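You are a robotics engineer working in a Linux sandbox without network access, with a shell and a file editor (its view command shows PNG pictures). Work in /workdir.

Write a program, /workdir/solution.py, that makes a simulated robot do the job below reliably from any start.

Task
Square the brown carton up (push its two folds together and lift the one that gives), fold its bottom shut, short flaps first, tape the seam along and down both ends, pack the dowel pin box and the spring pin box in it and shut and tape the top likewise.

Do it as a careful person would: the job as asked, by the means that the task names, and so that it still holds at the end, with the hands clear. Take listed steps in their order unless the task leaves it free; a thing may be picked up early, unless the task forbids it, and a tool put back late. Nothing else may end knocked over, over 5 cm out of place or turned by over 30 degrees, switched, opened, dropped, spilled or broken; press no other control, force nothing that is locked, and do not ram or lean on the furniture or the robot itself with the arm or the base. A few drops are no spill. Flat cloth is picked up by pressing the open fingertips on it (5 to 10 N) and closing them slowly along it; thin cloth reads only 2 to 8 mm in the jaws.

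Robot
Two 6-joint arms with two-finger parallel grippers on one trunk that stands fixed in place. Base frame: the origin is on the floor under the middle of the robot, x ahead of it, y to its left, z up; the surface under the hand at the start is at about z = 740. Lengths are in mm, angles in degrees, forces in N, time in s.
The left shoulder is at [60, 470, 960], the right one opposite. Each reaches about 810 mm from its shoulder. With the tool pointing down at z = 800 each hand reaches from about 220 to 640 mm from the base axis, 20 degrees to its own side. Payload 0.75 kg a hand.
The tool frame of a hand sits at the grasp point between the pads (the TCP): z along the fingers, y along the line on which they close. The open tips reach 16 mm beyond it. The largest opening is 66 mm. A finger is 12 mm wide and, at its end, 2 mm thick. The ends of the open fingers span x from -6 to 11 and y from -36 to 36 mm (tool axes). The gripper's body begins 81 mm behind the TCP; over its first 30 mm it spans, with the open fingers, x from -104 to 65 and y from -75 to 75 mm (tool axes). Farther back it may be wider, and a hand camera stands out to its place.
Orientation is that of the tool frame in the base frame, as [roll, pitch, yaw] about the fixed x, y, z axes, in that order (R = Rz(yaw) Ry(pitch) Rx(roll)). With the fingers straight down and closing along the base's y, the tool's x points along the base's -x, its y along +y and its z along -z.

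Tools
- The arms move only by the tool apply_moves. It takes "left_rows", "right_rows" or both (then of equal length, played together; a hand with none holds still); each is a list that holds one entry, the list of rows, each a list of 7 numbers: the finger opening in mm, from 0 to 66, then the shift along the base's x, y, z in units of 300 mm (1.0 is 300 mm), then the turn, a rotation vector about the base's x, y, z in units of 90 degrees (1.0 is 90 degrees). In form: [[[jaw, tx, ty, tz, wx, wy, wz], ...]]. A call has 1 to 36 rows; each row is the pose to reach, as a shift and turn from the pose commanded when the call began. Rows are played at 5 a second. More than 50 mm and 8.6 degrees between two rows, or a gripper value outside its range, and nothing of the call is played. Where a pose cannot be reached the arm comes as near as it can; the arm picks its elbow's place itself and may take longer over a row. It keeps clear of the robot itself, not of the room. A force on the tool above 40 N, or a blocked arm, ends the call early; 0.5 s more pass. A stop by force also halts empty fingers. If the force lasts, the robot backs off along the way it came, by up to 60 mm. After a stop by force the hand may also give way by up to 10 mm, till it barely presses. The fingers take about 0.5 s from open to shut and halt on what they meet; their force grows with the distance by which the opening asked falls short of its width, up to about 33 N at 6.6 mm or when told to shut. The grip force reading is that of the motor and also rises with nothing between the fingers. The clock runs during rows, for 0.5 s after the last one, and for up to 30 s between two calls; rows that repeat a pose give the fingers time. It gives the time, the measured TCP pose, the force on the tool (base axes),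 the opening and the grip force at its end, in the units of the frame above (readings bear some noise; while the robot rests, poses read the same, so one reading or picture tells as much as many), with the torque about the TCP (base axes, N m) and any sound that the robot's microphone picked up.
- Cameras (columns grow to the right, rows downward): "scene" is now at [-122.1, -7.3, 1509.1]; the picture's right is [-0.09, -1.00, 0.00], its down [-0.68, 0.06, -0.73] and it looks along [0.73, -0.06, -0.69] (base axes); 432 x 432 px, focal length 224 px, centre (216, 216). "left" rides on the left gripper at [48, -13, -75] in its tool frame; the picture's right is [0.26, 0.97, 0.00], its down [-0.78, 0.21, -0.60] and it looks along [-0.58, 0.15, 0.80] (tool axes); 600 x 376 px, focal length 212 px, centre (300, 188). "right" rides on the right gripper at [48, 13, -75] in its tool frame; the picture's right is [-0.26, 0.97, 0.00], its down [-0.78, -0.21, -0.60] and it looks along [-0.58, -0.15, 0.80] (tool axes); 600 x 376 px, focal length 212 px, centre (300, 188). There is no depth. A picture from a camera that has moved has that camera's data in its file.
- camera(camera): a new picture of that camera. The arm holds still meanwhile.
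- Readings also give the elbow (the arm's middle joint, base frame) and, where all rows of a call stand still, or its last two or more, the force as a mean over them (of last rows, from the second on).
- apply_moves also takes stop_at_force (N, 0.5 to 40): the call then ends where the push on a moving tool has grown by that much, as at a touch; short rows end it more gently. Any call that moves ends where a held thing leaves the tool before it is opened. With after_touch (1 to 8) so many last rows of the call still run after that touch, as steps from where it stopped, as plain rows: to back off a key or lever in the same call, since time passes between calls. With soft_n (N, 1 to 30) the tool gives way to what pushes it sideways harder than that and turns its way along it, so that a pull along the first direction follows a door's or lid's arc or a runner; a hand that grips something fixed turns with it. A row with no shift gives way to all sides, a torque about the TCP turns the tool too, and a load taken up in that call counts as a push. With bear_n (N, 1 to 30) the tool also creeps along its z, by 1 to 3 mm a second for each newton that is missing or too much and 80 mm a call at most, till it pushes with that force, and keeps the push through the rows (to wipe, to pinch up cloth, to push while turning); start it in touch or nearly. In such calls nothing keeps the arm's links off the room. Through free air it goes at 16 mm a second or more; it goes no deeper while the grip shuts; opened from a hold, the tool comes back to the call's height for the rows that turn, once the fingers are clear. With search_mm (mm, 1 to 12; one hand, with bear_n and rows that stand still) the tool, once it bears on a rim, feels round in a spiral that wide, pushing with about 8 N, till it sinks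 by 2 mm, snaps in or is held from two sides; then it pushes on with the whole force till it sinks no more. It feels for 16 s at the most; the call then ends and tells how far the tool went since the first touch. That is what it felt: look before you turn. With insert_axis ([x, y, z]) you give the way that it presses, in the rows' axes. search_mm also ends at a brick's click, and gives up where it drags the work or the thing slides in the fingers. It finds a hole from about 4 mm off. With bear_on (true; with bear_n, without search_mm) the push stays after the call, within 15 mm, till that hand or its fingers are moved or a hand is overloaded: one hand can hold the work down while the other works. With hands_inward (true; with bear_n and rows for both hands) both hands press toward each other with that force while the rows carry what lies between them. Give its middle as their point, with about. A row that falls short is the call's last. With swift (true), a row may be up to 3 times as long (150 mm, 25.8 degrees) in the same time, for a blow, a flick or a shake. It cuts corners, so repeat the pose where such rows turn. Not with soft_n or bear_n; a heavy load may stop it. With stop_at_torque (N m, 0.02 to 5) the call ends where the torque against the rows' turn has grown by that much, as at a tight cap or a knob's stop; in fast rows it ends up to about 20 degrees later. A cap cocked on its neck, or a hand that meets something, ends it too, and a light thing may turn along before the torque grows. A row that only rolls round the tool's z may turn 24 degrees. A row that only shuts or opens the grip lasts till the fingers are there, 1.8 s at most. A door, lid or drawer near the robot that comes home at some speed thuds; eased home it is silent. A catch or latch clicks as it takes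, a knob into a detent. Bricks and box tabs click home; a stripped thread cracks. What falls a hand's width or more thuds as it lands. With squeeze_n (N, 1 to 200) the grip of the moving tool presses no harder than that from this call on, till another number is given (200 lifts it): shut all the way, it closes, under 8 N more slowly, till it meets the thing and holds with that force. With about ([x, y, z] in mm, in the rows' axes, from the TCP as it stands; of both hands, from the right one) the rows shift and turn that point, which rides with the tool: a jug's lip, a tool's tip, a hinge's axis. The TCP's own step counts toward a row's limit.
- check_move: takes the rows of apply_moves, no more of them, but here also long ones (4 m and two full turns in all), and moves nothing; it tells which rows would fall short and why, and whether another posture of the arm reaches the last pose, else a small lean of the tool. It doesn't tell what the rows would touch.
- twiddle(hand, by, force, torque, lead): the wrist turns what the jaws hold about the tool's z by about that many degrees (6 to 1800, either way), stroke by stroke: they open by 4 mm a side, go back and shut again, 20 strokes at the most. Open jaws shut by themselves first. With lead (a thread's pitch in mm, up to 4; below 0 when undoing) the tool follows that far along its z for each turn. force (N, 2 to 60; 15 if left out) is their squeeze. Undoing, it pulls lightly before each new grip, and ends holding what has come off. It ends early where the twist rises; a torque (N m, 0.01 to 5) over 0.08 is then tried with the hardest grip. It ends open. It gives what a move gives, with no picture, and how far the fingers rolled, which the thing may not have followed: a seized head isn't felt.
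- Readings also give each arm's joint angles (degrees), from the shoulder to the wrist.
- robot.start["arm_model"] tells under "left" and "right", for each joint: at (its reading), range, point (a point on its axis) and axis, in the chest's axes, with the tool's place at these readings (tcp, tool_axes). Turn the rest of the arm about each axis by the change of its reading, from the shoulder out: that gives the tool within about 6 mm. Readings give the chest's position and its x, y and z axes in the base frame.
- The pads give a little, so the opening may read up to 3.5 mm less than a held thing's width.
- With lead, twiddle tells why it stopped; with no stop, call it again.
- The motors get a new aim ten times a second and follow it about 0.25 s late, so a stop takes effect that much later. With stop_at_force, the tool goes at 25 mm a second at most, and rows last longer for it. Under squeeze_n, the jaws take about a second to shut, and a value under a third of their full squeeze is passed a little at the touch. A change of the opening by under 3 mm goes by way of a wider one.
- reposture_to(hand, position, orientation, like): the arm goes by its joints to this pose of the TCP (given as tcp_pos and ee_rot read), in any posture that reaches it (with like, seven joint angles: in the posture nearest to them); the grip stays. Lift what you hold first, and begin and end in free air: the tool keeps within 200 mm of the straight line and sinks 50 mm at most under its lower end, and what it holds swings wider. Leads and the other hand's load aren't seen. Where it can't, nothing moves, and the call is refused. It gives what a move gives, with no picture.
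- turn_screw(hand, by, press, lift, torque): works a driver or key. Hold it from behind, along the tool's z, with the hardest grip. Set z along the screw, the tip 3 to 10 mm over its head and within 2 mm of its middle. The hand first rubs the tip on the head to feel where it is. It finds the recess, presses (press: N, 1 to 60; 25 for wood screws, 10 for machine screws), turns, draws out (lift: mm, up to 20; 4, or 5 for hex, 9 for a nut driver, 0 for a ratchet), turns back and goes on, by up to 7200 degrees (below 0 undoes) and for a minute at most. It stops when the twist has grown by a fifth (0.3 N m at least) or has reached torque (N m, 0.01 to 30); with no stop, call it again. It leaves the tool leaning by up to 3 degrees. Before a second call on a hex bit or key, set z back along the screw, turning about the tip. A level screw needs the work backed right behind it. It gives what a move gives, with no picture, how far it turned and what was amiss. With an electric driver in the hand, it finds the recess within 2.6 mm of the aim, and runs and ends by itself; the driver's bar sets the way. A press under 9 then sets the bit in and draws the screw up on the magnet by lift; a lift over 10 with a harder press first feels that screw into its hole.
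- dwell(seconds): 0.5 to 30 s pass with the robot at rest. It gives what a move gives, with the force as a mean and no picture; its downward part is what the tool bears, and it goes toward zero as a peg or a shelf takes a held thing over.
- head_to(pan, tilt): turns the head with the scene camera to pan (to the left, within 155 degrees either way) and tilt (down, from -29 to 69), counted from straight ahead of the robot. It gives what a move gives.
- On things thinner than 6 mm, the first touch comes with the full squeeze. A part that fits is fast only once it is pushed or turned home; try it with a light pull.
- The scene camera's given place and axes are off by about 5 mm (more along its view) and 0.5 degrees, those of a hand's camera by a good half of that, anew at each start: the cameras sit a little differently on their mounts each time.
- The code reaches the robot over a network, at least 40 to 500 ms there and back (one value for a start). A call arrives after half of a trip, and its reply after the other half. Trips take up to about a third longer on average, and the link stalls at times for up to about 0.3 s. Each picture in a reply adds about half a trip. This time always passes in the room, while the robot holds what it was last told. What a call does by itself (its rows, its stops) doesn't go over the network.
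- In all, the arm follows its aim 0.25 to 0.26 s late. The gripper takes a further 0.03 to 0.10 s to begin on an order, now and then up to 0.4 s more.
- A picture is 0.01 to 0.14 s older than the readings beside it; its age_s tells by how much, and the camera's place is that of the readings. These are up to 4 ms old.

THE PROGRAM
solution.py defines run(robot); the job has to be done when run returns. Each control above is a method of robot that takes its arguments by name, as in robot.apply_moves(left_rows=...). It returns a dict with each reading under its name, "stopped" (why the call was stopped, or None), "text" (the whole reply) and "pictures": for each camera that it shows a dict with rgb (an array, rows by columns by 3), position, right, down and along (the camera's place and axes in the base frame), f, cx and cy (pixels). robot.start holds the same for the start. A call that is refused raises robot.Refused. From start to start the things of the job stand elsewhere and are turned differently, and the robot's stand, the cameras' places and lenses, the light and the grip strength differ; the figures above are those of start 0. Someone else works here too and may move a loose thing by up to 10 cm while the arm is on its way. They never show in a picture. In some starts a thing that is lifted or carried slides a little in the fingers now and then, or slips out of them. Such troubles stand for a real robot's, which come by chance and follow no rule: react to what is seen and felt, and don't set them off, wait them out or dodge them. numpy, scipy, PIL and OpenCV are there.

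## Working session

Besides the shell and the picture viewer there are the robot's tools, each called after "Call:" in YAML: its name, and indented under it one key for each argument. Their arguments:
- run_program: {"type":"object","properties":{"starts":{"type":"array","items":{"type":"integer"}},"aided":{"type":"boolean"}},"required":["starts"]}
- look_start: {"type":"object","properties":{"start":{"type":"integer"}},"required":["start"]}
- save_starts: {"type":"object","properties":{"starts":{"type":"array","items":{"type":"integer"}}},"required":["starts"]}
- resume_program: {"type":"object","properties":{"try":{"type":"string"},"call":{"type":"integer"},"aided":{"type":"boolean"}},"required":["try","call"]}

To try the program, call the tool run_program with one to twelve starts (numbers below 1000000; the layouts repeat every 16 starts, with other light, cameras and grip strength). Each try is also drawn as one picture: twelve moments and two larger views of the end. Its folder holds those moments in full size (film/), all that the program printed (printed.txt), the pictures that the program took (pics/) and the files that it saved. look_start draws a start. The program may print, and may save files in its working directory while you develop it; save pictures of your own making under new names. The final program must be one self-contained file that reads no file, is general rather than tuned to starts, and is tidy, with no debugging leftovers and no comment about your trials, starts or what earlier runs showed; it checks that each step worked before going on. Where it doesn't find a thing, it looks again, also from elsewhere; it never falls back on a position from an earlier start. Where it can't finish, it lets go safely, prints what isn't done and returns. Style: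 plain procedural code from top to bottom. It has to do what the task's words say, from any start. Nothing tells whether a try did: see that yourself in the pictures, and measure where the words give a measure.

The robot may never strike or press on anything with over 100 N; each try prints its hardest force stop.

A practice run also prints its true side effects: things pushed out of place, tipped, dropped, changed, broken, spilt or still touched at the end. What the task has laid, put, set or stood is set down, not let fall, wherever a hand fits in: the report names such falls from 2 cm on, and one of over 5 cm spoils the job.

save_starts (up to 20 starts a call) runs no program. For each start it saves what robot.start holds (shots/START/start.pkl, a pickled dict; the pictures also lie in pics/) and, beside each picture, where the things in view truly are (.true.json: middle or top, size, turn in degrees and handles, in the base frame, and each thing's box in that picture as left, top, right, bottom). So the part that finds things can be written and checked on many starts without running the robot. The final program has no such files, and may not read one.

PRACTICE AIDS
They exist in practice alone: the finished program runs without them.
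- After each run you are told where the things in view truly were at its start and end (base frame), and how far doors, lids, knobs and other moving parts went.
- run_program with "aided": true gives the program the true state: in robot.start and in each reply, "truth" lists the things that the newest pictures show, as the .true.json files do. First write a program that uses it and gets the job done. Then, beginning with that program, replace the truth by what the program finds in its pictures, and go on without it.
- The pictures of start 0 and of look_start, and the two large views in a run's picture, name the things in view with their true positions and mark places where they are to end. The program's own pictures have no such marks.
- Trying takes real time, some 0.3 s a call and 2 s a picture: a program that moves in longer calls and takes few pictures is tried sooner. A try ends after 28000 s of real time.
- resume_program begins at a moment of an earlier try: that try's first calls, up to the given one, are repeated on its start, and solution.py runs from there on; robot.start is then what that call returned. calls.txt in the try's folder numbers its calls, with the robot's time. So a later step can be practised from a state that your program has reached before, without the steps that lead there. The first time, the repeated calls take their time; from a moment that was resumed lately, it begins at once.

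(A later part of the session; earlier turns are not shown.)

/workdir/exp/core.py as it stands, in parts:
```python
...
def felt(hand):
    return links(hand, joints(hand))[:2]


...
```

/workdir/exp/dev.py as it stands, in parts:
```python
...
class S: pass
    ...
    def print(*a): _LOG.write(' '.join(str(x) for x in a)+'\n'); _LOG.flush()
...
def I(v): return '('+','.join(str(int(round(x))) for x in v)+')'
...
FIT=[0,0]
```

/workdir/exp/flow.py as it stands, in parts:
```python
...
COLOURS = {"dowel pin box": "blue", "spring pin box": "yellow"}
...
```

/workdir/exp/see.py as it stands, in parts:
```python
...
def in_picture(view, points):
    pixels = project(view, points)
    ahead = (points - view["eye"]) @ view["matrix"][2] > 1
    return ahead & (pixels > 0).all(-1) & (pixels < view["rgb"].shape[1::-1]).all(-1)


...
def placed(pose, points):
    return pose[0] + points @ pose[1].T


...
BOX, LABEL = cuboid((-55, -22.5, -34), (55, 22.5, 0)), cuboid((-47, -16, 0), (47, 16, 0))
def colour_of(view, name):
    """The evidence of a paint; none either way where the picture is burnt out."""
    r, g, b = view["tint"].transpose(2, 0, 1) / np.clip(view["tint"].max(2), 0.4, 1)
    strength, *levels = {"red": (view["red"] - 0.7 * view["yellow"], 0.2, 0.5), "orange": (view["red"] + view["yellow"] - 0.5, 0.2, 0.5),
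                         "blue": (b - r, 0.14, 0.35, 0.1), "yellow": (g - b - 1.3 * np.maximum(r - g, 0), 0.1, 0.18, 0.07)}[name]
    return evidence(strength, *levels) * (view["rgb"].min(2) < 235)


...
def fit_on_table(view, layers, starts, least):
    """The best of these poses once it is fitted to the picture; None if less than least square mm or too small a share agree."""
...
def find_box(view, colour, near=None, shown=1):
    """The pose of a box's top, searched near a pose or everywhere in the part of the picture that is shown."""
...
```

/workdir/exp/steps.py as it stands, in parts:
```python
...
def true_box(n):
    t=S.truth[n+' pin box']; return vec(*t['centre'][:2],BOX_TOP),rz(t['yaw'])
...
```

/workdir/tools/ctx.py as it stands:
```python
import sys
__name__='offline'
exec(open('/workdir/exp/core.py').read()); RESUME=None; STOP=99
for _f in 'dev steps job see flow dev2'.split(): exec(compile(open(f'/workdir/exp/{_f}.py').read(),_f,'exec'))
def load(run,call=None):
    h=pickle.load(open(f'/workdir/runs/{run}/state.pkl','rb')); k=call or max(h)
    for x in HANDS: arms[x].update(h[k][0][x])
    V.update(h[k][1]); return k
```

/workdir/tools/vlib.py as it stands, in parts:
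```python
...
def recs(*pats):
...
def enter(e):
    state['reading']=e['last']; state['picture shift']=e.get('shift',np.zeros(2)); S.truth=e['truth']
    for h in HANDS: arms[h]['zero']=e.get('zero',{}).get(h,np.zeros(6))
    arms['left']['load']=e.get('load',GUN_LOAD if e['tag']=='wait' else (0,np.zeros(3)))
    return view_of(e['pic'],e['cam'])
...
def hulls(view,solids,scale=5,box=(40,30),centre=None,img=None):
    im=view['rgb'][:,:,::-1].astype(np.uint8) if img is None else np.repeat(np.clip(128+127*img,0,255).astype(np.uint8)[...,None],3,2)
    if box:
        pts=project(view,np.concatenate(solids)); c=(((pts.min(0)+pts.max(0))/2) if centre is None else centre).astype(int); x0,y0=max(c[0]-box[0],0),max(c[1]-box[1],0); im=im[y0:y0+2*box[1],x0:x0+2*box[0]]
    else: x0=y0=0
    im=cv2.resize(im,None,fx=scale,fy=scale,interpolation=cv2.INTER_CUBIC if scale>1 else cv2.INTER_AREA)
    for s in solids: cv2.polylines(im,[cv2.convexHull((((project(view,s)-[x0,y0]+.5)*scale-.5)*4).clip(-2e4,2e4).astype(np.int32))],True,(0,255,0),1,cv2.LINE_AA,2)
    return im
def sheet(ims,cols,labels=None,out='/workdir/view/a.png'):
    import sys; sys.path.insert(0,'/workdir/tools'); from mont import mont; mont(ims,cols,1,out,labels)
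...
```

```bash
cd /workdir && cat exp/see.py
```

```text
# ---------------------------------------------------------------- pictures

PLATE = np.array([[[173, -700, 835], [0, 1400, 0], [-500, 0, 0]]], float)
TABLE_SPOTS = np.array([[x, y, TABLE] for x in range(290, 660, 20) for y in range(-420, 300, 20)], float)


def view_of(picture, camera="scene"):
    """A picture with its camera's geometry, and with its colours measured against those of the grey table."""
    eye, axes = vec(*picture["position"]), np.array([picture[k] for k in ("right", "down", "along")], float).T
    centre = vec(picture["cx"], picture["cy"]) - 0.5
    if camera == "scene":
        centre += state["picture shift"]
    else:
        (p, R), (p_read, R_read) = felt(camera), pose_of(camera)
        eye, axes = p + R @ R_read.T @ (eye - p_read), R @ R_read.T @ axes
    lens = np.array([[picture["f"], 0, centre[0]], [0, picture["f"], centre[1]], [0, 0, 1]])
    view = {"eye": eye, "matrix": lens @ np.linalg.inv(axes), "f": picture["f"], "rgb": picture["rgb"].astype(np.float32)}
    smooth = cv2.GaussianBlur(view["rgb"], (0, 0), 0.5) + 6
    spots = project(view, TABLE_SPOTS[in_picture(view, TABLE_SPOTS)])
    colours = np.log(np.r_[np.column_stack([sample(smooth[..., k], spots) for k in range(3)]), [smooth.mean((0, 1))]] + 1e-3)
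    tints = np.hypot(*np.diff(colours).T)
    greys = colours[tints <= max(0.25, tints.min())]
    view["tint"] = smooth / np.exp(np.median(greys - greys[:, 1:2], 0) + np.median(greys[:, 1])).astype(np.float32)
    view["red"], view["yellow"] = -np.diff(np.log(view["tint"])).transpose(2, 0, 1)
    view["light"] = np.log(view["rgb"].mean(2) + 10)
    return view


def look(camera="scene"):
    return view_of(call("camera", camera=camera)["pictures"][camera], camera)


def project(view, points):
    seen = (points - view["eye"]) @ view["matrix"].T
    return seen[..., :2] / np.maximum(seen[..., 2:], 1)


def in_picture(view, points):
    pixels = project(view, points)
    ahead = (points - view["eye"]) @ view["matrix"][2] > 1
    return ahead & (pixels > 0).all(-1) & (pixels < view["rgb"].shape[1::-1]).all(-1)


def rays_of(view, pixels):
    return np.concatenate([pixels, np.ones_like(pixels[..., :1])], -1) @ np.linalg.inv(view["matrix"]).T


def at_height(view, pixels, height):
    rays = rays_of(view, pixels)
    return view["eye"] + rays * (view["eye"][2] - height) / np.maximum(-rays[..., 2:], 1e-3)


def all_pixels(view):
    return np.indices(view["rgb"].shape[:2])[::-1].transpose(1, 2, 0).astype(float)


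def sample(image, pixels):
    return map_coordinates(image, [pixels[..., 1], pixels[..., 0]], order=1)


def mesh(pixels, margin, spacing):
    """A slanting grid of places in a picture that covers these ones."""
    slant = rz(14)[:2, :2]
    low, high = (pixels @ slant).min(0) - margin, (pixels @ slant).max(0) + margin
    return np.stack(np.meshgrid(*[np.arange(a, b, spacing) for a, b in zip(low, high)]), -1) @ slant.T


def cover(view, pixels, points, softness=1):
    """How much of each place in the picture lies within the convex outline of these points."""
    hull = cv2.convexHull(project(view, points).astype(np.float32))[:, 0]
    edges = np.roll(hull, -1, 0) - hull
    normals = edges[:, ::-1] * [1, -1] / (np.hypot(*edges.T)[:, None] + 1e-6)
    return np.clip(0.5 - (pixels @ normals.T - (hull * normals).sum(1)).max(-1) / softness, 0, 1)


def placed(pose, points):
    return pose[0] + points @ pose[1].T


def evidence(strength, least, most, blur=0.15):
    """From -1 to 1, whether a colour is there; at its borders the level is half its strength."""
    level = np.clip(cv2.dilate(strength, np.ones((5, 5))) / 2, least, most)
    return np.clip((strength - level) / blur, -1, 1)


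def blobs(view, mask, height, low, high):
    """The middles of a mask's patches that lie between two corners of the table, the largest first."""
    places = at_height(view, all_pixels(view), height)
    mask = mask & (places[..., :2] > low).all(-1) & (places[..., :2] < high).all(-1)
    count, labels = cv2.connectedComponents(mask.astype(np.uint8))
    sizes = np.bincount(labels[mask], minlength=count)
    return [places[labels == k].mean(0) for k in np.argsort(-sizes)[:4] if sizes[k] > 8]


def climb(worth, start, spread, rounds=14, crowd=32):
    """The parameters of the highest worth near a start, found by a shrinking crowd of guesses."""
    random = np.random.default_rng(0)
    mean, spread = np.array(start, float), np.array(spread, float)
    shape, weights = np.eye(len(mean)), np.log(crowd // 4 + 1) - np.log(np.arange(1, crowd // 4 + 1))
    weights /= weights.sum()
    for _ in range(rounds):
        moves = random.standard_normal((crowd // 2, len(mean))) @ np.linalg.cholesky(shape).T
        moves = np.r_[moves, -moves]
        best = moves[np.argsort([-worth(mean + spread * m) for m in moves])[:len(weights)]]
        mean = mean + spread * (weights @ best)
        shape = 0.55 * shape + 0.45 * (best.T * weights) @ best
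    return mean


def scan(worth, guess, index, values):
    return max((np.r_[guess[:index], value, guess[index + 1:]] for value in values), key=worth)


# ---------------------------------------------------------------- finding the carton

def carton_facets(guess, lying, sealed):
    """Walls and flaps, each as a corner and two edges.

    A guess holds x, y, course, the angle between the walls, and how far the flaps of the end that is up (or toward
    the robot) are folded in: the left, near, right and far one, as they stand at a course of 90 degrees."""
    a, wall = heading(guess[2]), max(guess[3], 2)
    c = np.cross(Z, a) if lying else Z
    centre = vec(*guess[:2], TABLE + 3.5 + 70 * sin(wall) if lying else HEIGHTS[1 if sealed else -1])
    slant = heading(wall)
    facets = []
    for fold, (middle, along, half, high) in zip(guess[4:], ((100 * X, slant, 70, SHORT_HINGE), (70 * slant, -X, 100, HALF_HIGH),
                                                             (-100 * X, -slant, 70, SHORT_HINGE), (-70 * slant, X, 100, HALF_HIGH))):
        out = vec(along[1], -along[0], 0)
        corner, edge = middle + 3 * out - (half + 3) * along, (2 * half + 6) * along
        facets += [(corner - high * Z, edge, 2 * high * Z),
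                   (corner + high * Z + 2 * along, edge - 4 * along, FLAP * (cos(fold) * Z - sin(fold) * out)),
                   (corner - high * Z, edge, -FLAP * (out if sealed else Z))]
    return np.array(facets) @ np.array([a, np.cross(c, a), c]) + [centre, 0 * X, 0 * X]


def facet_seen(view, rays, facets):
    """For each ray (a column), the number from 1 of the nearest facet that it meets, or 0."""
    spans = (facets - [view["eye"], 0 * X, 0 * X]).transpose(0, 2, 1) + 1e-6 * np.eye(3)
    near, s, t = (np.linalg.inv(spans).transpose(1, 0, 2).reshape(-1, 3).astype(np.float32) @ rays).reshape(3, len(facets), -1)
    near *= (np.minimum(s, t) >= 0) & (np.maximum(s, t) <= near)
    return np.concatenate([np.full_like(near[:1], 1e-9), near]).argmax(0)


def tan_of(view):
    """The evidence of brown card, which pales in glare; the stronger colours of tape roll and box count for neither side."""
    warm = view["red"] + view["yellow"]
    glare = np.clip((view["rgb"][..., 1] - 195) / 55, 0, 1)
    tan = evidence(np.maximum(warm, np.minimum(warm * (1 + 2.5 * glare), 0.5)), 0.17, 0.36)
    return tan * np.clip((1.45 - warm) / 0.3, 0, 1) * (view["red"] < 0.7)


def carton_measure(view, shape, guess, margin, spacing, shading, edging):
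    """A measure of how well a shape's outline, its edges and the shading of its faces match the picture near a guess."""
    facets = shape(guess)
    pixels = mesh(project(view, np.r_[facets[:, 0], facets.sum(1), facets[:, :2].sum(1), facets[:, ::2].sum(1)]), margin, spacing)
    rays = rays_of(view, pixels).reshape(-1, 3).T.astype(np.float32)
    tan, light = sample(tan_of(view), pixels), sample(view["light"], pixels)
    slope = cv2.GaussianBlur(cv2.dilate(np.hypot(*np.gradient(view["light"])), np.ones((3, 3), np.uint8)), (0, 0), 1)
    contrasts = [np.abs(np.diff(light, axis=k)) / np.delete(sample(slope, pixels) + 0.06, 0, k) - 0.15 * spacing for k in (0, 1)]
    weight = np.maximum(tan, 0).ravel()
    shade = weight * (light.ravel() - np.average(light.ravel(), weights=weight + 1e-6))

    def measure(trial):
        seen = facet_seen(view, rays, np.r_[shape(trial), PLATE]) % 13
        grid = seen.reshape(tan.shape)
        faces = (np.bincount(seen, shade) ** 2 / (np.bincount(seen, weight) + 5))[1:].sum()
        edges = edging and sum(c[np.diff(grid, axis=k) != 0].sum() for k, c in enumerate(contrasts))
        return (tan[grid > 0].sum() + shading * faces) * spacing ** 2 + edging * edges

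    return measure


def misfit(view, facets):
    """The share of a shape's outline in which the picture disagrees: no card inside it, or card next to it."""
    inside = facet_seen(view, rays_of(view, all_pixels(view)).reshape(-1, 3).T.astype(np.float32), np.r_[facets, PLATE]) % 13 > 0
    inside = inside.reshape(view["light"].shape).astype(np.uint8)
    core, near, wide = cv2.erode(inside, np.ones((3, 3))), cv2.dilate(inside, np.ones((5, 5))), cv2.dilate(inside, np.ones((19, 19)))
    tan = tan_of(view)
    return ((tan[core > 0] < -0.5).sum() + (tan[wide > near] > 0.3).sum()) / (inside.sum() + 1)


def fit_carton(view, lying, sealed, folds, walls, courses):
    """The guess that fits the picture best, with flaps, walls and course likely near these angles; its worth and misfit."""
    def shape(trial):
        return carton_facets(trial, lying, sealed)

    def worth_near(guess, *how):
        measure = carton_measure(view, shape, guess, *how)
        return lambda trial: (measure(trial) - 25 * np.log1p(((trial[4:] - folds) / 14) ** 2).sum()
                              - (len(walls) == 1) * ((trial[3] - walls[0]) / 4) ** 2)

    card = cv2.morphologyEx((tan_of(view) > 0.2).astype(np.uint8), cv2.MORPH_OPEN, np.ones((5, 5)))
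    middles = blobs(view, card > 0, TABLE + 50, (120, -450), (720, 480))
    if not middles:
        return None, -np.inf, 1
    free = np.r_[1, 1, 1, max(walls) > 2, [not lying] * 4]
    starts = [np.r_[middles[0][:2], course, wall, folds] for course in courses for wall in walls]
    rough = worth_near(starts[0], 24, 3, 3, 0)
    guess = max((climb(rough, start, free * (20, 20, 12, 4 * len(walls), 1, 1, 1, 1), 7, 20) for start in starts), key=rough)
    guess = climb(worth_near(guess, 10, 1.8, 3, 0), guess, free * (8, 8, 4, 4, 12, 12, 12, 12), 12)
    fine = worth_near(guess, 7, 1, 1, 2)
    rivals = [guess]
    for step in () if lying else range(-24, 25, 6):
        rival = guess + step * np.r_[unit(guess[:2] - view["eye"][:2]), np.zeros(6)]
        for index in (7, 5, 4, 6):
            rival = scan(fine, rival, index, np.arange(-75, 125, 7) if step == 0 else rival[index] + np.arange(-42, 43, 7))
        rivals.append(rival)
    rivals = sorted(rivals, key=fine)[-2:]
    guess = max((climb(fine, rival, free * (3, 2, 1.2, 1.5, 5, 5, 5, 5), 12) for rival in rivals), key=fine)
    guess[2:4] = wrap(guess[2] - 65, 180) + 65, max(guess[3], 2)
    return guess, worth_near(guess, 12, 1, 1, 2)(guess), misfit(view, shape(guess))


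# ---------------------------------------------------------------- finding the fingers

OPEN_FINGERS = [np.array([[x * (4.5 + 0.22 * d), side * (33 + y * (2 + 0.44 * d)), 16 - d]
                          for x, y, d in product((-1, 1), (0, 1), (0, 62))]) for side in (1, -1)]
FINGERTIPS = np.array([[0, 34, 16], [0, -34, 16]], float)


def find_fingertips(view, empty, pose):
    """Where in the picture the open fingertips hide the flat carton, and how well they match (1 at best)."""
    across = frame(pose[0] - view["eye"], Y)[:, :2]
    scale = view["f"] / np.linalg.norm(pose[0] - view["eye"])
    grid = mesh(project(view, pose[0][None]), 110 * scale, 0.8).reshape(-1, 2)
    (red, tint), (red_before, tint_before) = ([sample(c, grid) for c in (v["rgb"][..., 0], v["rgb"][..., 0] - v["rgb"][..., 2])]
                                              for v in (view, empty))
    kept = np.minimum(red / (red_before + 1), tint / np.maximum(tint_before, 10) + 0.3)
    card = sample(tan_of(empty), grid) > 0.3

    def moved(guess):
        return pose[0] + across @ guess[:2], matrix(np.radians(guess[2:])) @ pose[1]

    def outline(guess):
        return np.maximum(*[cover(view, pixels, placed(moved(guess), shape)) for shape in OPEN_FINGERS])

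    guess = np.zeros(5)
    for radius, spread in ((55, 14), (40, 5), (34, 2)):
        tips = project(view, placed(moved(guess), FINGERTIPS))
        near = card & (np.linalg.norm(grid[:, None] - tips, axis=2).min(1) < radius * scale)
        if near.sum() < 50:
            return tips, 0
        pixels, hidden = grid[near], np.clip((0.55 * np.percentile(kept[near], 75) + 0.07 - kept[near]) / 0.3, -1, 1)
        guess = climb(lambda g: outline(g) @ hidden - ((g[2:] / 4) ** 2).sum(), guess, (spread, spread, 2, 2, 2), 10)
    return project(view, placed(moved(guess), FINGERTIPS)), 2 * outline(guess) @ (hidden > 0) / (outline(guess) + (hidden > 0)).sum()


# ---------------------------------------------------------------- finding the tape gun and the boxes

def cuboid(low, high):
    return np.array(list(product(*zip(low, high))), float)


def drum(x, y, radius, low, high):
    return np.array([[x + radius * cos(a), y + radius * sin(a), z] for a in range(0, 360, 20) for z in (low, high)])


HANDLE, HUB, ROLL = cuboid((-58, -10, -13), (73, 10, 13)), drum(131, 30, 38, 24, 26), drum(131, 30, 54, -24, 24)
ROLLER = vec(236, -26, 0)
TAPE_RUN, ROLLER_END = np.array([[*end, z] for end in ((179, 54), (226, -31)) for z in (-24, 24)], float), drum(236, -26, 11, 24, 25)
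BOX, LABEL = cuboid((-55, -22.5, -34), (55, 22.5, 0)), cuboid((-47, -16, 0), (47, 16, 0))


def colour_of(view, name):
    """The evidence of a paint; none either way where the picture is burnt out."""
    r, g, b = view["tint"].transpose(2, 0, 1) / np.clip(view["tint"].max(2), 0.4, 1)
    strength, *levels = {"red": (view["red"] - 0.7 * view["yellow"], 0.2, 0.5), "orange": (view["red"] + view["yellow"] - 0.5, 0.2, 0.5),
                         "blue": (b - r, 0.14, 0.35, 0.1), "yellow": (g - b - 1.3 * np.maximum(r - g, 0), 0.1, 0.18, 0.07)}[name]
    return evidence(strength, *levels) * (view["rgb"].min(2) < 235)


def solids_measure(view, layers, pose, reach):
    """How much evidence (in square mm) painted solids cover at a pose near this one, and the most that they could."""
    scale = view["f"] / np.linalg.norm(pose[0] - view["eye"])
    spacing = max(0.9, scale * reach / 7)
    corners = project(view, placed(pose, np.concatenate([np.concatenate(solids) for _, solids in layers])))
    pixels = mesh(np.clip(corners, 0, view["rgb"].shape[1::-1]), reach * scale, spacing).reshape(-1, 2)
    values = np.array([sample(image, pixels) for image, _ in layers]) * (spacing / scale) ** 2

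    def measure(trial):
        covered = np.array([np.max([cover(view, pixels, placed(trial, s), spacing) for s in solids], 0) for _, solids in layers])
        total = (values * covered).sum(0)
        return total.sum(), np.abs(total).sum()

    return measure


def fit_on_table(view, layers, starts, least):
    """The best of these poses once it is fitted to the picture; None if less than least square mm or too small a share agree."""
    def moved(pose, change):
        return pose[0] + change[:3], rz(change[3]) @ pose[1]

    def improved(pose, reach, spread, rounds):
        measure = solids_measure(view, layers, pose, reach)
        pose = moved(pose, climb(lambda c: measure(moved(pose, c))[0] - c ** 2 @ (0.2, 0.2, 5, 0.2), np.zeros(4), spread, rounds, 20))
        return (*measure(pose), pose)

    if not starts:
        return None
    rough = max((improved(pose, 45, (14, 14, 0, 12), 6) for pose in starts), key=lambda fit: 2 * fit[0] - fit[1])
    agreed, most, pose = improved(rough[2], 18, (4, 4, 3 * (view["eye"][2] < TABLE + 400), 3), 11)
    FIT[:] = agreed, most #d
    return pose if agreed > max(least, 0.58 * most) else None


def find_gun(view, near=None):
    """The pose of the gun's handle on the table, searched near a pose or everywhere."""
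    red = colour_of(view, "red")
    layers = [(red, [HANDLE, HUB]), (0.3 * np.maximum(colour_of(view, "orange"), 0), [ROLL])]
    found = near and fit_on_table(view, layers, [near], 2500)
    patches = [] if found else blobs(view, red > 0.3, TABLE + 45, (200, -450), (750, 620))
    starts = [(vec(*handle[:2], TABLE + 29), rz(bearing(hub - handle) - 13)) for handle, hub in product(patches, patches)
              if 60 < np.linalg.norm(hub - handle) < 190]
    return found or fit_on_table(view, layers, starts, 2500)


def find_box(view, colour, near=None, shown=1):
    """The pose of a box's top, searched near a pose or everywhere in the part of the picture that is shown."""
    paint = colour_of(view, colour) * shown
    layers = [(paint, [BOX]), (-1.5 * paint, [LABEL])]
    found = near and fit_on_table(view, layers, [near], 900)
    patches = [] if found else blobs(view, cv2.dilate(paint, np.ones((3, 3))) > 0.3, BOX_TOP - 10, (200, -450), (780, 520))
    return found or fit_on_table(view, layers, [(vec(*p[:2], BOX_TOP), rz(yaw)) for p in patches for yaw in range(0, 180, 45)], 1200)


def find_packed_box(view, carton, near):
    """The pose of a pale label that shows through the carton's opening."""
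    opening = cover(view, all_pixels(view), placed(carton, cuboid((-98, -66, HALF_HIGH), (98, 66, HALF_HIGH))))
    pale = cv2.GaussianBlur(np.log(view["tint"][..., 2]), (0, 0), 0.7)
    floor = sample(pale, project(view, placed(carton, np.array([[x, -62, -50] for x in range(-80, 81, 10)]))))
    return fit_on_table(view, [(evidence(pale - np.percentile(floor, 30), 0.25, 0.45) * opening, [LABEL])], [near], 700)


def find_held_gun(view, hold):
    """Where the roller is and how the gun is turned, in the left tool's axes; None if it is not near the expected hold."""
    p, R = felt("left")

    def held(change):
        G = matrix(np.radians(change[:3])) @ hold[1]
        return change[3:] + G @ (hold[1].T @ hold[0]), G

    def pose(change):
        roller, G = held(change)
        return p + R @ (roller - G @ ROLLER), R @ G

    red, darker = colour_of(view, "red"), cv2.blur(view["light"], (13, 13)) - view["light"]
    orange = np.maximum(colour_of(view, "orange"), -np.clip(1 + 6 * darker, 0, 1))
    layers = [(red, [HUB]), (np.maximum(red, 0), [HANDLE]), (orange, [ROLL, TAPE_RUN]), (np.clip(5 * darker - 1, -1, 3), [ROLLER_END])]
    change = np.zeros(6)
    for reach, spread, rounds in ((70, (5, 8, 5, 2, 2, 2), 8), (20, (2, 2, 2, 2, 2, 2), 14)):
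        measure = solids_measure(view, layers, pose(change), reach)
        change = climb(lambda c: measure(pose(c))[0] - 40 * ((c / (5, 10, 5, 3, 3, 3)) ** 2).sum(), change, spread, rounds, 24)
    agreed, most = measure(pose(change))
    FIT[:] = agreed, most #d
    return held(change) if agreed > 0.55 * most else None


def tape_contrast(view, middles, across):
    """How much deeper in colour, and how much brighter, places along a strip are than the card on both sides."""
    def across_strip(image):
        shifts = np.array([-50, -42, -8, 0, 8, 42, 50])[:, None, None] * across
        values = sample(image, project(view, middles + shifts))
        return values[2:5].mean(0) - np.minimum(values[:2].mean(0), values[5:].mean(0))

    return across_strip(view["red"] + view["yellow"]), across_strip(view["light"])


def outline_of(view, points):
    return cover(view, all_pixels(view), points)
```

```bash
cd /workdir && cat exp/dev.py exp/dev2.py exp/x1.py; cat tools/s3.sh tools/sl.py tools/vlib.py
```

```text
import pickle, os, copy
np.set_printoptions(precision=1, suppress=True, linewidth=200)
class S: pass
_LOG=open('log.txt','w') if __name__!='offline' else None
if _LOG:
    def print(*a): _LOG.write(' '.join(str(x) for x in a)+'\n'); _LOG.flush()
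V={}
def I(v): return '('+','.join(str(int(round(x))) for x in v)+')'
def upd(r):
    if 'truth' in r:
        new={t['name'].replace('brown carton ',''):t for t in r['truth']}; anyc=any('carton' in t['name'] for t in new.values())
        S.truth={**{k:t for k,t in S.truth.items() if not(anyc and 'carton' in t['name'])},**new}
def mark(): S.hist[S.call]=copy.deepcopy((arms,V,{k:v for k,v in state.items() if k not in('robot','reading')}))
_call=call; _play=play
def call(name,**a):
    r=_call(name,**a); S.call+=1; upd(r); mark()
    S.reads[S.call]=dict({k:v for k,v in r.items() if k not in('pictures','truth','text')},truth=S.truth)
    odd=[f'{k}: {v}' for k,v in r.items() if not k.startswith(('left_','right_','left joints','right joints','chest','head','time','truth','pictures','text','stop','taken'))]
    if odd: print('   '+' '.join(o[:110] for o in odd if 'stops so far' not in o).replace('heard: ','~'))
    if name=='camera':
        c=a['camera']; P=r['pictures'][c]; tag=getattr(S,'tag',None) or __import__('sys')._getframe(2).f_code.co_name; S.tag=None
        S.rec.append(dict(tag=tag,cam=c,pic=P,call=S.call,truth=S.truth,zero={h:arms[h]['zero'] for h in HANDS},load=arms['left']['load'],shift=state['picture shift'],last={k:v for k,v in state['reading'].items() if k not in('pictures','truth','text')}))
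    if r.get('stopped'): print(f'   [{S.call}] STOP',r['stopped'][:90])
    return r
def play(*a,**k):
    ok=_play(*a,**k); mark(); return ok
def pic(c,tag=None):
    S.tag=tag; return look(c)
def st(tag='',hands=HANDS):
    s=f"[{S.call}] {tag}:"
    for h in hands:
        p,R=pose_of(h); o=float(reading(h,'opening'))
        s+=f" {h[0].upper()} {I(p)} d{I(p-goal_of(h)[0])} F{I(reading(h,'force'))}"+(f" o{o}" if abs(o-arms[h]['jaw'])>1 else '')
    print(s)
def cart():
    T=S.truth; th=[T[n]['now'] if n!='back wall' else 180-T[n]['now'] for n in('left wall','right wall','back wall') if n in T]
    th=np.mean(th) if th else 90; d=vec(-cos(th),sin(th),0); n=vec(sin(th),cos(th),0)
    L0,R0=vec(100,0,0),vec(-100,0,0)
    W={'front':vec(0,-1.75,0),'right':R0+70*d-1.75*n,'left':L0+70*d+1.75*n,'back':140*d+vec(0,1.75,0)}
    P={'right':R0,'back':R0+140*d,'left':L0+140*d}; M=[];O=[]
    for w,c in W.items():
        k='brown carton' if w=='front' else w+' wall'
        if k in T:
            M.append(c);O.append(T[k]['centre'])
            if w in P: M.append(P[w]);O.append(T[k]['pivot'])
        for e,s in(('top',1),('bottom',-1)):
            k=f'{w} {e} flap'
            if k in T: M.append(c+Z*s*(50.5 if w in('front','back') else 46.5));O.append(T[k]['pivot'])
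    if len(M)<3 or np.linalg.matrix_rank(np.array(M)-np.mean(M,0),tol=1)<2:
        t=T['brown carton']; a=heading(t['yaw']+180); p=vec(*t['centre']); print('     (front wall only)',t)
        up=0 if p[2]<760 else 1 if p[2]<830 else -1
        c=up*Z if up else np.cross(a,Z); R=np.column_stack([a,np.cross(c,a),c]); return p+71.75*R[:,1]*(1 if up==0 else V.get('fs',1)),R,th
    M=np.array(M);O=np.array(O,float)
    R=Rotation.align_vectors(O-O.mean(0),M-M.mean(0))[0].as_matrix()
    return O.mean(0)+R@(70*d-M.mean(0)),R,th
def cs(tag=''):
    try: p,R,th=cart()
    except Exception: print('     no carton'); return
    fl=' '.join(''.join(w[0] for w in n.split()[:2])+f"={t['now']:.0f}" for n,t in sorted(S.truth.items()) if 'flap' in n and abs(t['now'])>1.5)
    print(f'     {tag} C{I(p)} a{I(100*R[:,0])} c{I(100*R[:,2])} th{th:.0f} {fl}')
def tr(*names):
    print('      ',' '.join(f"{n[-7:]}:"+I(t.get('centre',t.get('top')))+''.join(f" {k}{t[k]:.0f}" for k in('yaw','tilt') if k in t) for n,t in S.truth.items() if n in names))
def run(robot):
    S.hist={}; S.reads={}; S.call=0; S.rec=[]; S.truth={}
    state['robot']=robot; state['reading']=robot.start; upd(robot.start)
    if RESUME:
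        S.call=RESUME[1]; f=f'/workdir/{RESUME[0]}/state.pkl'
        if os.path.exists(f): S.hist=pickle.load(open(f,'rb'))
    saved=S.hist.get(S.call)
    if 'left_tcp_pos' not in robot.start: call('dwell',seconds=0.5)
    if saved and len(saved)>=2:
        if len(saved)>2: state.update(saved[2])
        for h in HANDS: arms[h].update(saved[0][h])
        V.update(saved[1])
    else:
        for h in HANDS:
            adopt(h); arms[h]['jaw']=float(np.clip(reading(h,'opening'),0,66))
    try: main()
    except Exception:
        import traceback; print('EXC',' | '.join(f'{f.name}:{f.line[:60]}' for f in traceback.extract_tb(__import__('sys').exc_info()[2])[-3:]),traceback.format_exc().splitlines()[-1])
    finally:
        mark(); pickle.dump(S.rec,open('rec.pkl','wb')); pickle.dump(S.hist,open('state.pkl','wb')); pickle.dump(S.reads,open('reads.pkl','wb'))
FIT=[0,0]

def stage(k,name):
    if V.get('stage',0)>k or k>STOP: return False
    V['stage']=k; mark(); print(f'== {k} {name} @{S.call}'); return True
def safe(f):
    def g(*a,**k):
        try: return f(*a,**k)
        except Exception as e: return ''
    return g
def where():
    import traceback; print('    at',' '.join(f'{f.name}:{f.lineno}' for f in traceback.extract_tb(__import__('sys').exc_info()[2])[1:-1]),'call',S.call)
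@safe
def vs_truth(g):
    p,R,th=cart(); a=R[:,0]; fl=' '.join(''.join(w[0] for w in n.split()[:2])+f"={t['now']:.0f}" for n,t in sorted(S.truth.items()) if 'flap' in n and abs(t['now'])>1.5 and (t['pivot'][2]>p[2]+20))
    return f'| e{I([*(g[:2]-p[:2]),wrap(g[2]-bearing(a),180)])} z{p[2]:.0f} th{th:.0f} {fl}'
@safe
def gun_vs_truth(g):
    t=true_gun(); return 'e'+I([*(g[0]-t[0])[:2],wrap(course_of(g)-course_of(t))])
@safe
def box_vs_truth(n,b):
    t=true_box(n.split()[0]); return 'e'+I([*(b[0]-t[0])[:2],wrap(course_of(b)-course_of(t),180)]) if b else 'true'+I(t[0])
@safe
def boxes_in():
    c=true_stance(); return [I((true_box(n)[0]-c[0])@c[1][:,:2])+str(S.truth[n+' pin box']['centre'][2]) for n in('dowel','spring')]
hang_true=safe(hang_true); gs=safe(gs); dbg_carry=safe(dbg_carry)
_look=look
def look(camera='scene'):
    S.tag=getattr(S,'tag',None) or __import__('sys')._getframe(1).f_code.co_name
    if S.tag=='search': S.tag=__import__('sys')._getframe(2).f_code.co_name
    v=_look(camera); S.rec[-1]['stage']=V.get('stage')
    if S.truth and S.rec[-1]['tag'] not in('check_unmoved','calibrate'): call('dwell',seconds=.5); S.rec[-1]['truth']=S.truth
    return v
def mark(): S.hist[S.call]=copy.deepcopy((arms,V,{k:v for k,v in state.items() if k not in('robot','reading')},{k:v for k,v in known.items() if k!='view'},places))
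def begin(robot):
    upd(robot.start)
    if RESUME:
        S.call=RESUME[1]; S.hist=pickle.load(open(f'/workdir/{RESUME[0]}/state.pkl','rb')); saved=copy.deepcopy(S.hist[S.call])
        for h in HANDS: arms[h].update(saved[0][h]); arms[h]['load']=arms[h]['load'] if arms[h]['load'][0] else NO_LOAD
        V.update(saved[1]); state.update(saved[2]); known.update(saved[3]); places.update(saved[4])
_run=run
def run(robot):
    S.hist={}; S.reads={}; S.call=0; S.rec=[]; S.truth={}
    if 'left_tcp_pos' not in robot.start: robot.start=robot.dwell(seconds=.5)
    try: _run(robot)
    except Exception:
        import traceback; print('EXC',' | '.join(f'{f.name}:{f.line[:60]}' for f in traceback.extract_tb(__import__('sys').exc_info()[2])[-3:]),traceback.format_exc().splitlines()[-1])
    finally:
        mark(); pickle.dump(S.rec,open('rec.pkl','wb')); pickle.dump(S.hist,open('state.pkl','wb')); pickle.dump(S.reads,open('reads.pkl','wb'))

def scan_square(attempt):
    tube=known['pose']; v=tube[1][:,0]; fold=vec(*tube[0][:2],0)+170*v
    level={h:TABLE for h in HANDS}; beside={h:0 for h in HANDS}
    def poke(hand,across,height,lean=37):
        along=-Z*cos(lean)-SIDE[hand]*v*sin(lean)
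        return fingertips(fold+(across+beside[hand])*v+(level[hand]+height)*Z,along,np.cross(np.cross(v,Z),along))
    L=lambda h,gap=0:poke('left',gap+1,h); Rr=lambda h,gap=0:poke('right',-201-gap-np.sqrt(140**2-max(h-5,0)**2),h)
    jaws(0,0,wait=0); wide={'left':L(0,22),'right':Rr(0,22)}; come_over(wide)
    move(**{h:[raised(p,30),raised(p,5)] for h,p in wide.items()},step=20); level.update(touch_down(*HANDS)); print('level',I(level.values()))
    def th():
        p,R,t=cart(); return f'{t:.0f}/{abs(np.degrees(np.arcsin(R[2,0]))):.0f}'
    for hl,F in((0,14),(0,14)):
        line=f'hl{hl} F{F}:'
        for hr in(5,7,9,11,13):
            try:
                beside.update({h:0 for h in HANDS})
                move(L(0,20),Rr(0,20)); move(L(hl,20),Rr(hr,20)); settle(*HANDS,tolerance=1.2)
                for gap in (6,2,-2,-6):
                    move(L(hl,gap),Rr(hr,gap),step=4)
                    give=(lag('right')-lag('left'))@v
                    if give>8: break
                else: line+=f' {hr}:over'; move(L(hl,20),Rr(hr+3,20)); continue
                for h in HANDS: beside[h]=SIDE[h]*(gap+(give-10)/2)
                z=tip_of('right')[2]-level['right']
                move(L(hl),Rr(hr),step=4); press(-F*v,F*v); f=reading('left','force')@v,reading('right','force')@v; s0=(tip_of('left')-tip_of('right'))@v
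                move(L(hl),Rr(22),step=6); move(L(hl),Rr(39),step=6); a3=th()
                line+=f' {hr}({z:.0f}):F{I(f)} s{s0:.0f} {a3}'
                move(L(hl),Rr(20),step=8,pushes={'left':-2*v,'right':2*v}); move(L(hl,5),Rr(hr,5),step=8,pushes={h:0*Z for h in HANDS})
            except Trouble as e: line+=f' {hr}:stop'; [arms[h].update(push=0*Z) for h in HANDS]
        print(line)
    raise SystemError
STEPS=(STEPS[0],STEPS[1],('scan',scan_square))
#!/bin/bash
# s3.sh RUNPREFIX: troubles and doubtful readings
cd /workdir
for d in runs/$1*; do echo "## $(basename $d) $(grep '^==' $d/log.txt | tail -1 | cut -d' ' -f2) $(grep -E 'Not done|is packed' $d/log.txt | cut -c1-13) $(awk '/^==/{s=$2} (s==4||s==13)&&/left the tool/{next} /Trouble|While|EXC|STOP|NARROW|   at |news|   cal |thud|crack/{print s ":" $0} /   tape /{print s ":T",$(NF-4),$(NF-2),$NF} /   in /{print s ":" $0}' $d/log.txt | sed -E 's/Trouble while [^:]*:/!/; s/stopped in row [0-9]+ \((.)[a-z]* hand\): the force.*/F\1/; s/stopped in row [0-9]+ \((.)[a-z]* hand\): the held.*/slip\1/; s/:[0-9]{3,4}//g; s/ (move|play|sweep):?//g; s/STOP//; s/\.0//g; s/[\x27]//g; s/ +/ /g' | cut -c1-90 | tr '\n' ';' | cut -c1-${2:-700})"; done
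# sl.py RUNPREFIX: place of the held thing in the tool frame, call by call (only changes)
exec(open('/workdir/tools/ctx.py').read())
import glob
for d in sorted(glob.glob(f'/workdir/runs/{sys.argv[1]}*')):
    D=pickle.load(open(d+'/reads.pkl','rb')); Hs=pickle.load(open(d+'/state.pkl','rb')); s=os.path.basename(d); last={}; prev=None
    for k,r in D.items():
        if 'left_tcp_pos' not in r: continue
        state['reading']=r; T=r['truth']
        for h in HANDS:
            arms[h].update(Hs[k][0][h]); o=r[h+'_opening']; p,R=felt(h); x=None
            if arms[h]['jaw']==0 and 18<o<26 and 'handles' in T.get('red tape gun',{}):
                g=T['red tape gun']; H=np.array(g['handles'][0],float); C=np.array(g['centre'],float); G=unit(R.T@(C-H)*[1,0,1]); l=R.T@(H-p); x=(l-G*(l[0]/G[0]))[2]; n='g'
                if arms[h]['load'][0]==0 and h in last: x=None
            elif arms[h]['jaw']==0 and 40<o<50:
                x=min(((R.T@(np.array(T[b]['centre'])-p)) for b in COLOURS if b in T),key=np.linalg.norm)[2]; n='b'
            if x is None: last.pop(h,None); continue
            if h not in last: s+=f' | {n}{k}:{x:.0f}'; last[h]=x
            elif abs(x-last[h])>(3 if n=='b' else 5): s+=f' {k}:{x:.0f}'; last[h]=x
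    out=__import__('builtins').print; out(s[:420])
import os
os.environ['OMP_NUM_THREADS']=os.environ['OPENBLAS_NUM_THREADS']='1'
exec(open('/workdir/tools/ctx.py').read()); carton_shape=lambda *a:carton_facets(*a)
import time,collections,glob
def recs(*pats):
    global print
    out=[]; p=print; print=lambda *a:None
    for pat in pats:
      for d in sorted(glob.glob(f'/workdir/runs/{pat}*')):
        if not os.path.exists(d+'/rec.pkl'): continue
        for k,r in enumerate(pickle.load(open(d+'/rec.pkl','rb'))):
            S.truth=r['truth']; r.update(run=os.path.basename(d),k=k)
            try: r['cart']=cart()
            except Exception: r['cart']=None
            out.append(r)
    print=p; return out
def enter(e):
    state['reading']=e['last']; state['picture shift']=e.get('shift',np.zeros(2)); S.truth=e['truth']
    for h in HANDS: arms[h]['zero']=e.get('zero',{}).get(h,np.zeros(6))
    arms['left']['load']=e.get('load',GUN_LOAD if e['tag']=='wait' else (0,np.zeros(3)))
    return view_of(e['pic'],e['cam'])
def true_guess(e):
    p,R,th=e['cart']; lying=abs(R[2,2])<.5; T=e['truth']
    a=R[:,0]*np.sign(R[0,0]+R[1,0]); course=bearing(a)
    c=np.cross(Z,heading(course)) if lying else Z; A=np.column_stack([heading(course),np.cross(c,heading(course)),c])
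    d=A.T@R@vec(-cos(th),sin(th),0); d*=np.sign(d[1]); wall=th if lying else bearing(d)
    folds=np.full(4,np.nan); other=[]
    for n,t in T.items():
        if 'flap' in n:
            l=A.T@(vec(*t['pivot'])-p)
            if l[2]>0:
                short=n.split()[0] in('left','right'); folds[(0 if l[0]>0 else 2) if short else (1 if l[1]>0 else 3)]=t['now']
            else: other.append(t['now'])
    sealed=e['tag']=='lying' or (not lying and p[2]<830)
    return np.r_[p[:2],course,wall,folds],lying,sealed
def draw(view,facets,scale=5,img=None,colour=(0,255,255),box=None):
    im=view['rgb'][:,:,::-1].astype(np.uint8) if img is None else img
    pts=project(view,np.r_[facets[:,0],facets.sum(1)]); c=((pts.min(0)+pts.max(0))/2).astype(int); w,h=box or (48,40)
    x0,y0=max(c[0]-w,0),max(c[1]-h,0); im=cv2.resize(im[y0:y0+2*h,x0:x0+2*w],None,fx=scale,fy=scale,interpolation=cv2.INTER_CUBIC)
    yy,xx=np.mgrid[:im.shape[0],:im.shape[1]]; px=np.stack([(xx+.5)/scale-.5+x0,(yy+.5)/scale-.5+y0],-1).reshape(-1,2)
    L=facet_seen(view,rays_of(view,px).T.astype(np.float32),np.r_[facets,PLATE]).reshape(im.shape[:2])
    E=np.zeros(L.shape,bool); E[1:]|=L[1:]!=L[:-1]; E[:,1:]|=L[:,1:]!=L[:,:-1]; E&=((xx+yy)//2%2==0)
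    im[E]=colour; return im
def hulls(view,solids,scale=5,box=(40,30),centre=None,img=None):
    im=view['rgb'][:,:,::-1].astype(np.uint8) if img is None else np.repeat(np.clip(128+127*img,0,255).astype(np.uint8)[...,None],3,2)
    if box:
        pts=project(view,np.concatenate(solids)); c=(((pts.min(0)+pts.max(0))/2) if centre is None else centre).astype(int); x0,y0=max(c[0]-box[0],0),max(c[1]-box[1],0); im=im[y0:y0+2*box[1],x0:x0+2*box[0]]
    else: x0=y0=0
    im=cv2.resize(im,None,fx=scale,fy=scale,interpolation=cv2.INTER_CUBIC if scale>1 else cv2.INTER_AREA)
    for s in solids: cv2.polylines(im,[cv2.convexHull((((project(view,s)-[x0,y0]+.5)*scale-.5)*4).clip(-2e4,2e4).astype(np.int32))],True,(0,255,0),1,cv2.LINE_AA,2)
    return im
def sheet(ims,cols,labels=None,out='/workdir/view/a.png'):
    import sys; sys.path.insert(0,'/workdir/tools'); from mont import mont; mont(ims,cols,1,out,labels)
__name__='__main__'
```

```bash
cd /workdir && grep -c NARROW runs/09*/log.txt runs/08[4-6]*/log.txt | grep -v ':0'; cat > tools/v10.py <<'EOF'
exec(open('/workdir/tools/vlib.py').read())
E=[e for e in recs('091_start218') if e.get('stage')==12][:5]
ims=[]
for e in E:
    print(e['k'],e['tag'],e['cam'],e['call'])
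    ims.append(cv2.resize(e['pic']['rgb'][:,:,::-1],(500,376) if e['cam']!='scene' else (376,376)))
sheet(ims[:4],2)
EOF
python tools/v10.py; grep -n -A12 '^== 12' runs/091_start218/log.txt | cut -c1-150
```

```text
runs/091_start218/log.txt:16
67 see_box scene 577
68 see_box left 581
69 see_box scene 596
70 see_box right 600
71 see_box left 606
141:== 12 packing the second box @576
142-   box spr (389,-82,775) e(-242,-144,1)
143-   plan spr right (530,-170) -21
144-   box spr (624,63,774) e(-7,1,2)
145-   plan spr left (515,150) 42
146-   box spr (501,160,774) e(-12,5,0)
147-   plan spr left (501,160) 55
148-   closer (0,0,0) 0 (1575,3533) True
149-[660] shut: L (502,158,779) d(2,-6,4) F(-7,6,6) o44.6
150-   news 1046.0
151-Trouble while packing the second box: the carton has been moved
152-    at pack_box:1952 call 668
153-   fit (531,-132,101,91,-20,-51,-17,-21) 0.10 | e(-9,4,1) z792 th87 bt=-54 ft=-18 lt=-20 rt=-19
```

View /workdir/view/a.png

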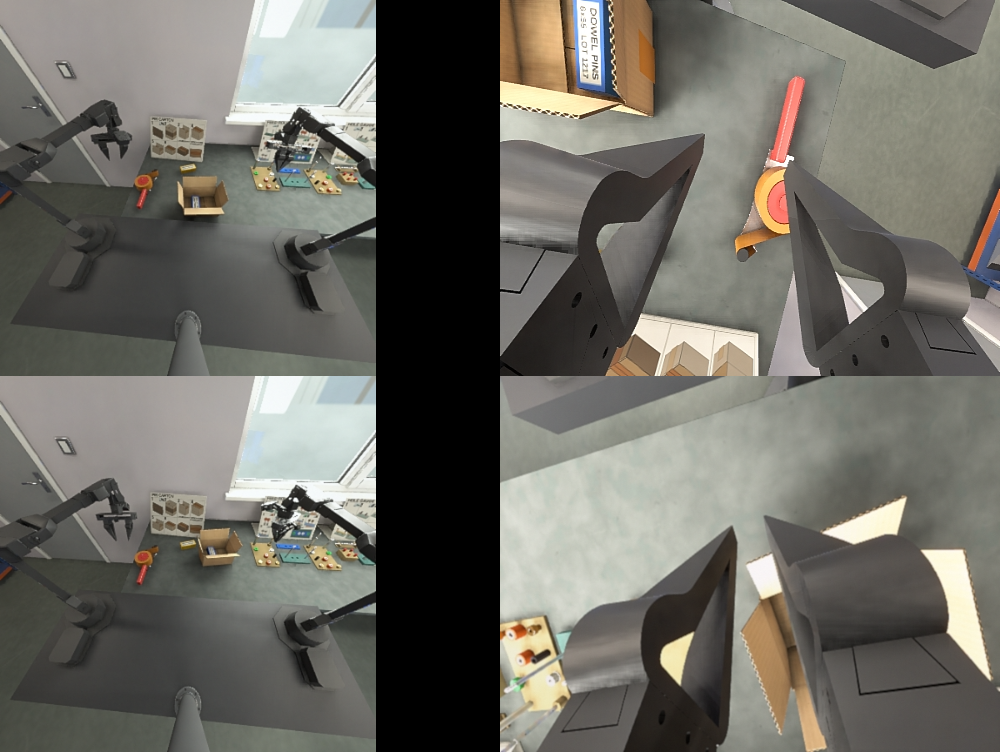

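```bash
cd /workdir && cat tools/v7.py tools/v7b.py | head -30; cat > tools/v10.py <<'EOF'
exec(open('/workdir/tools/vlib.py').read())
ims=[];L=[]
for e in recs('091','093'):
    if e['tag'] not in('see_box','closer_look','note_boxes'): continue
    if e['tag']=='closer_look' and e.get('stage') not in (11,12): continue
    v=enter(e)
    for n,c in COLOURS.items():
        try: t=true_box(n.split()[0])
        except Exception: continue
        if t[0][0]<430 or t[0][2]>790 or not in_picture(v,t[0]): continue
        if e['tag']=='closer_look' and np.linalg.norm(t[0]-felt(e['cam'])[0])>70: continue
        FIT[:]=0,0; f=find_box(v,c,t); paint=colour_of(v,c)
        r=fit_on_table(v,[(paint,[BOX]),(-1.5*paint,[LABEL])],[t],-1e9)
        if not f or FIT[0]<1500 or FIT[0]<.7*FIT[1]:
            print(e['run'][-3:],e['k'],e['tag'][:5],e['cam'][0],c[0],I(t[0][:2]),I(FIT),f is not None,end=' | ')
            if e['cam']=='scene': ims+=[hulls(v,[placed(t,BOX)],8,(14,10)),hulls(v,[placed(t,BOX)],8,(14,10),img=paint)]
            else: ims+=[cv2.resize(hulls(v,[placed(t,BOX)],1,None),(224,160)),cv2.resize(hulls(v,[placed(t,BOX)],1,None,img=paint),(224,160))]
sheet(ims[:36],6)
EOF
python tools/v10.py | tr '\n' ' '
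```

```text
exec(open('/workdir/tools/vlib.py').read())
O=pickle.load(open('/tmp/v6.pkl','rb'))
def model(o,x):
    p,R=links(o['h'],o['q']+x[:6])[:2]; Rm=matrix(np.radians(x[9:12])); c=cam_axes(o['h'])[0]
    eye=p+R@(o['R'].T@(o['v']['eye']-o['tcp'])+x[6:9]); return dict(eye=eye,matrix=o['v']['matrix']@(R@Rm@o['R'].T).T),p,R
for run in sorted({o['run'] for o in O}):
  for h in HANDS:
    E=[o for o in O if o['run']==run and o['h']==h and o['res']<.5 and len(o['P'])>70]
    f=lambda x:np.concatenate([((project(model(o,x)[0],o['P'])-o['px'])*o['N']).sum(1) for o in E]+[x[6:9]/1,x[9:]/.1])
    r=least_squares(f,np.zeros(12),loss='soft_l1'); x=r.x; q=solve(h,vec(350,SIDE[h]*150,900),frame(-Z,Y))
    print(run,h[0],len(E),'dq',x[:6],'mount',x[6:],'res',np.array([np.median(np.abs(((project(model(o,x)[0],o['P'])-o['px'])*o['N']).sum(1))) for o in E]),'tcp',I(links(h,q+x[:6])[0]-links(h,q)[0]))
exec(open('/workdir/tools/vlib.py').read())
O=[o for o in pickle.load(open('/tmp/v6.pkl','rb')) if o['res']<.5 and len(o['P'])>70 and not o['run'].endswith('12')]
G=sorted({(o['run'],o['h']) for o in O})
for o in O: o['own']=levers(o['h'],o['q'],-100*Z); o['g']=G.index((o['run'],o['h'])); o['P']=o['P'][::3]; o['N']=o['N'][::3]; o['px']=o['px'][::3]
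def res(o,x,K):
    p,R=links(o['h'],o['q']+x[:6]+K*o['own'])[:2]; Rm=matrix(np.radians(x[9:12]))
    eye=p+R@(o['R'].T@(o['v']['eye']-o['tcp'])+x[6:9]); return ((project(dict(eye=eye,matrix=o['v']['matrix']@(R@Rm@o['R'].T).T),o['P'])-o['px'])*o['N']).sum(1)
for use in(0,1):
    def f(z):
        X_=z[7:].reshape(-1,12); return np.concatenate([res(o,X_[o['g']],z[:6]*use)+z[6] for o in O]+[(X_[:,6:9]/1.5).ravel(),(X_[:,9:]/.15).ravel(),(X_[:,:6]/[1,.5,.5,2,1.5,3]).ravel(),z[:6]/20])
    r=least_squares(f,np.zeros(7+12*len(G)),loss='soft_l1'); print('cost',round(r.cost),'K',r.x[:7]); 
    for g,x in zip(G,r.x[7:].reshape(-1,12)): print(g,x)
print(np.array([o['own'] for o in O]).mean(0)*100,np.array([o['own'] for o in O]).std(0)*100)
216 59 see_b s b (594,82) (54,3058) False | 216 59 see_b s y (585,-166) (1709,3361) False | 216 60 see_b s b (594,82) (45,3065) False | 216 60 see_b s y (585,-166) (1791,3398) False | 216 61 see_b s b (594,82) (79,3015) False | 216 61 see_b s y (541,-197) (2002,3371) True | 216 62 see_b s b (594,82) (60,3001) False | 216 62 see_b s y (541,-197) (1935,3352) False | 216 66 see_b s b (594,82) (77,2946) False | 216 67 see_b s b (594,82) (50,2940) False | 216 69 see_b l b (594,82) (-941,4408) False | 216 70 see_b s b (594,82) (74,2958) False | 216 71 see_b s b (594,82) (66,3464) False | 216 72 see_b s b (594,82) (247,2713) False | 216 75 see_b s b (594,82) (56,3037) False | 216 76 see_b s b (594,82) (55,3039) False | 216 78 see_b l b (594,82) (-1017,4282) False | 216 79 see_b s b (594,82) (60,3038) False | 216 80 see_b s b (594,82) (49,3462) False | 216 81 see_b s b (594,82) (287,2852) False | 216 84 see_b s b (594,82) (41,3061) False | 216 85 see_b s b (594,82) (34,3039) False | 216 87 see_b l b (594,82) (-995,4374) False | 216 88 see_b s b (594,82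) (42,3057) False | 216 89 see_b s b (594,82) (49,3491) False | 216 90 see_b s b (594,82) (216,2626) False | 216 93 see_b s b (594,82) (180,2916) False | 216 94 see_b s b (594,82) (140,2876) False | 216 96 see_b l b (594,82) (-993,4277) False | 216 97 see_b s b (594,82) (140,2867) False | 216 98 see_b s b (594,82) (34,3471) False | 216 99 see_b s b (594,82) (201,2711) False | 218 2 note_ s y (631,62) (1379,3409) False | 218 16 note_ s y (631,62) (1457,3424) False | 218 56 see_b s y (631,62) (951,3254) False | 218 57 see_b s y (631,62) (1094,3176) False | 218 58 see_b l b (638,197) (-1395,4686) False | 218 58 see_b l y (631,62) (65,7552) False | 218 60 see_b s y (631,62) (942,3239) False | 218 61 see_b s y (631,62) (1111,3192) False | 218 62 see_b l b (491,173) (-605,3626) False | 218 62 see_b l y (631,62) (-740,4702) False | 218 67 see_b s y (631,62) (1079,3130) False | 218 68 see_b l y (631,62) (-583,4258) False | 218 69 see_b s b (550,-110) (-995,3186) False | 218 69 see_b s y (631,62) (1423,3452) False | 218 70 see_b r b (550,-110) (-1123,4652) False | 218 70 see_b r y (631,62) (-2923,9275) False | 218 71 see_b l b (550,-110) (-308,3935) False | 218 71 see_b l y (631,62) (-1835,6052) False | 218 72 see_b s b (550,-110) (-937,3164) False | 218 72 see_b s y (631,62) (1377,3431) False | 218 73 see_b s b (550,-110) (-845,3321) False | 218 73 see_b s y (631,62) (1651,3826) False | 218 74 see_b s b (550,-110) (-810,3860) False | 218 74 see_b s y (631,62) (2173,3564) True | 218 75 see_b s b (550,-110) (-201,2429) False | 218 75 see_b s y (513,155) (1720,3323) False | 218 76 see_b l b (550,-110) (-587,4513) False | 218 76 see_b l y (513,155) (-715,3873) False | 218 77 see_b r b (550,-110) (-1093,4547) False | 218 78 see_b s b (550,-110) (-1025,3249) False | 218 78 see_b s y (513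,155) (1711,3316) False | 218 79 see_b s b (550,-110) (-775,3325) False | 218 79 see_b s y (513,155) (2276,4015) False | 218 85 see_b s y (503,152) (1071,3348) False | 218 86 see_b l y (503,152) (1351,3711) False | 218 88 see_b s y (503,152) (1147,3288) False | 218 89 see_b s y (503,152) (1247,3642) False | 218 90 see_b s y (503,152) (917,3260) False | 225 2 note_ s y (625,-216) (2326,3698) True | 225 16 note_ s y (625,-216) (2060,3638) True | 230 48 see_b s b (590,51) (-558,2833) False | 230 48 see_b s y (637,-62) (1451,2389) True | 230 49 see_b s b (590,51) (-579,2820) False | 230 49 see_b s y (637,-62) (1416,2367) True | 230 50 see_b s b (590,51) (-572,2822) False | 230 50 see_b s y (533,-199) (750,3127) False | 230 51 see_b s b (590,51) (-583,2816) False | 230 51 see_b s y (533,-199) (817,3139) False | 230 55 see_b s b (590,51) (-572,2837) False | 230 56 see_b s b (495,135) (902,2495) False | 218 2 note_ s y (631,62) (1485,3351) False | 218 16 note_ s y (631,62) (1575,3354) False | 225 2 note_ s y (625,-216) (2106,3732) False | 225 16 note_ s y (625,-216) (2005,3746) False | 
```

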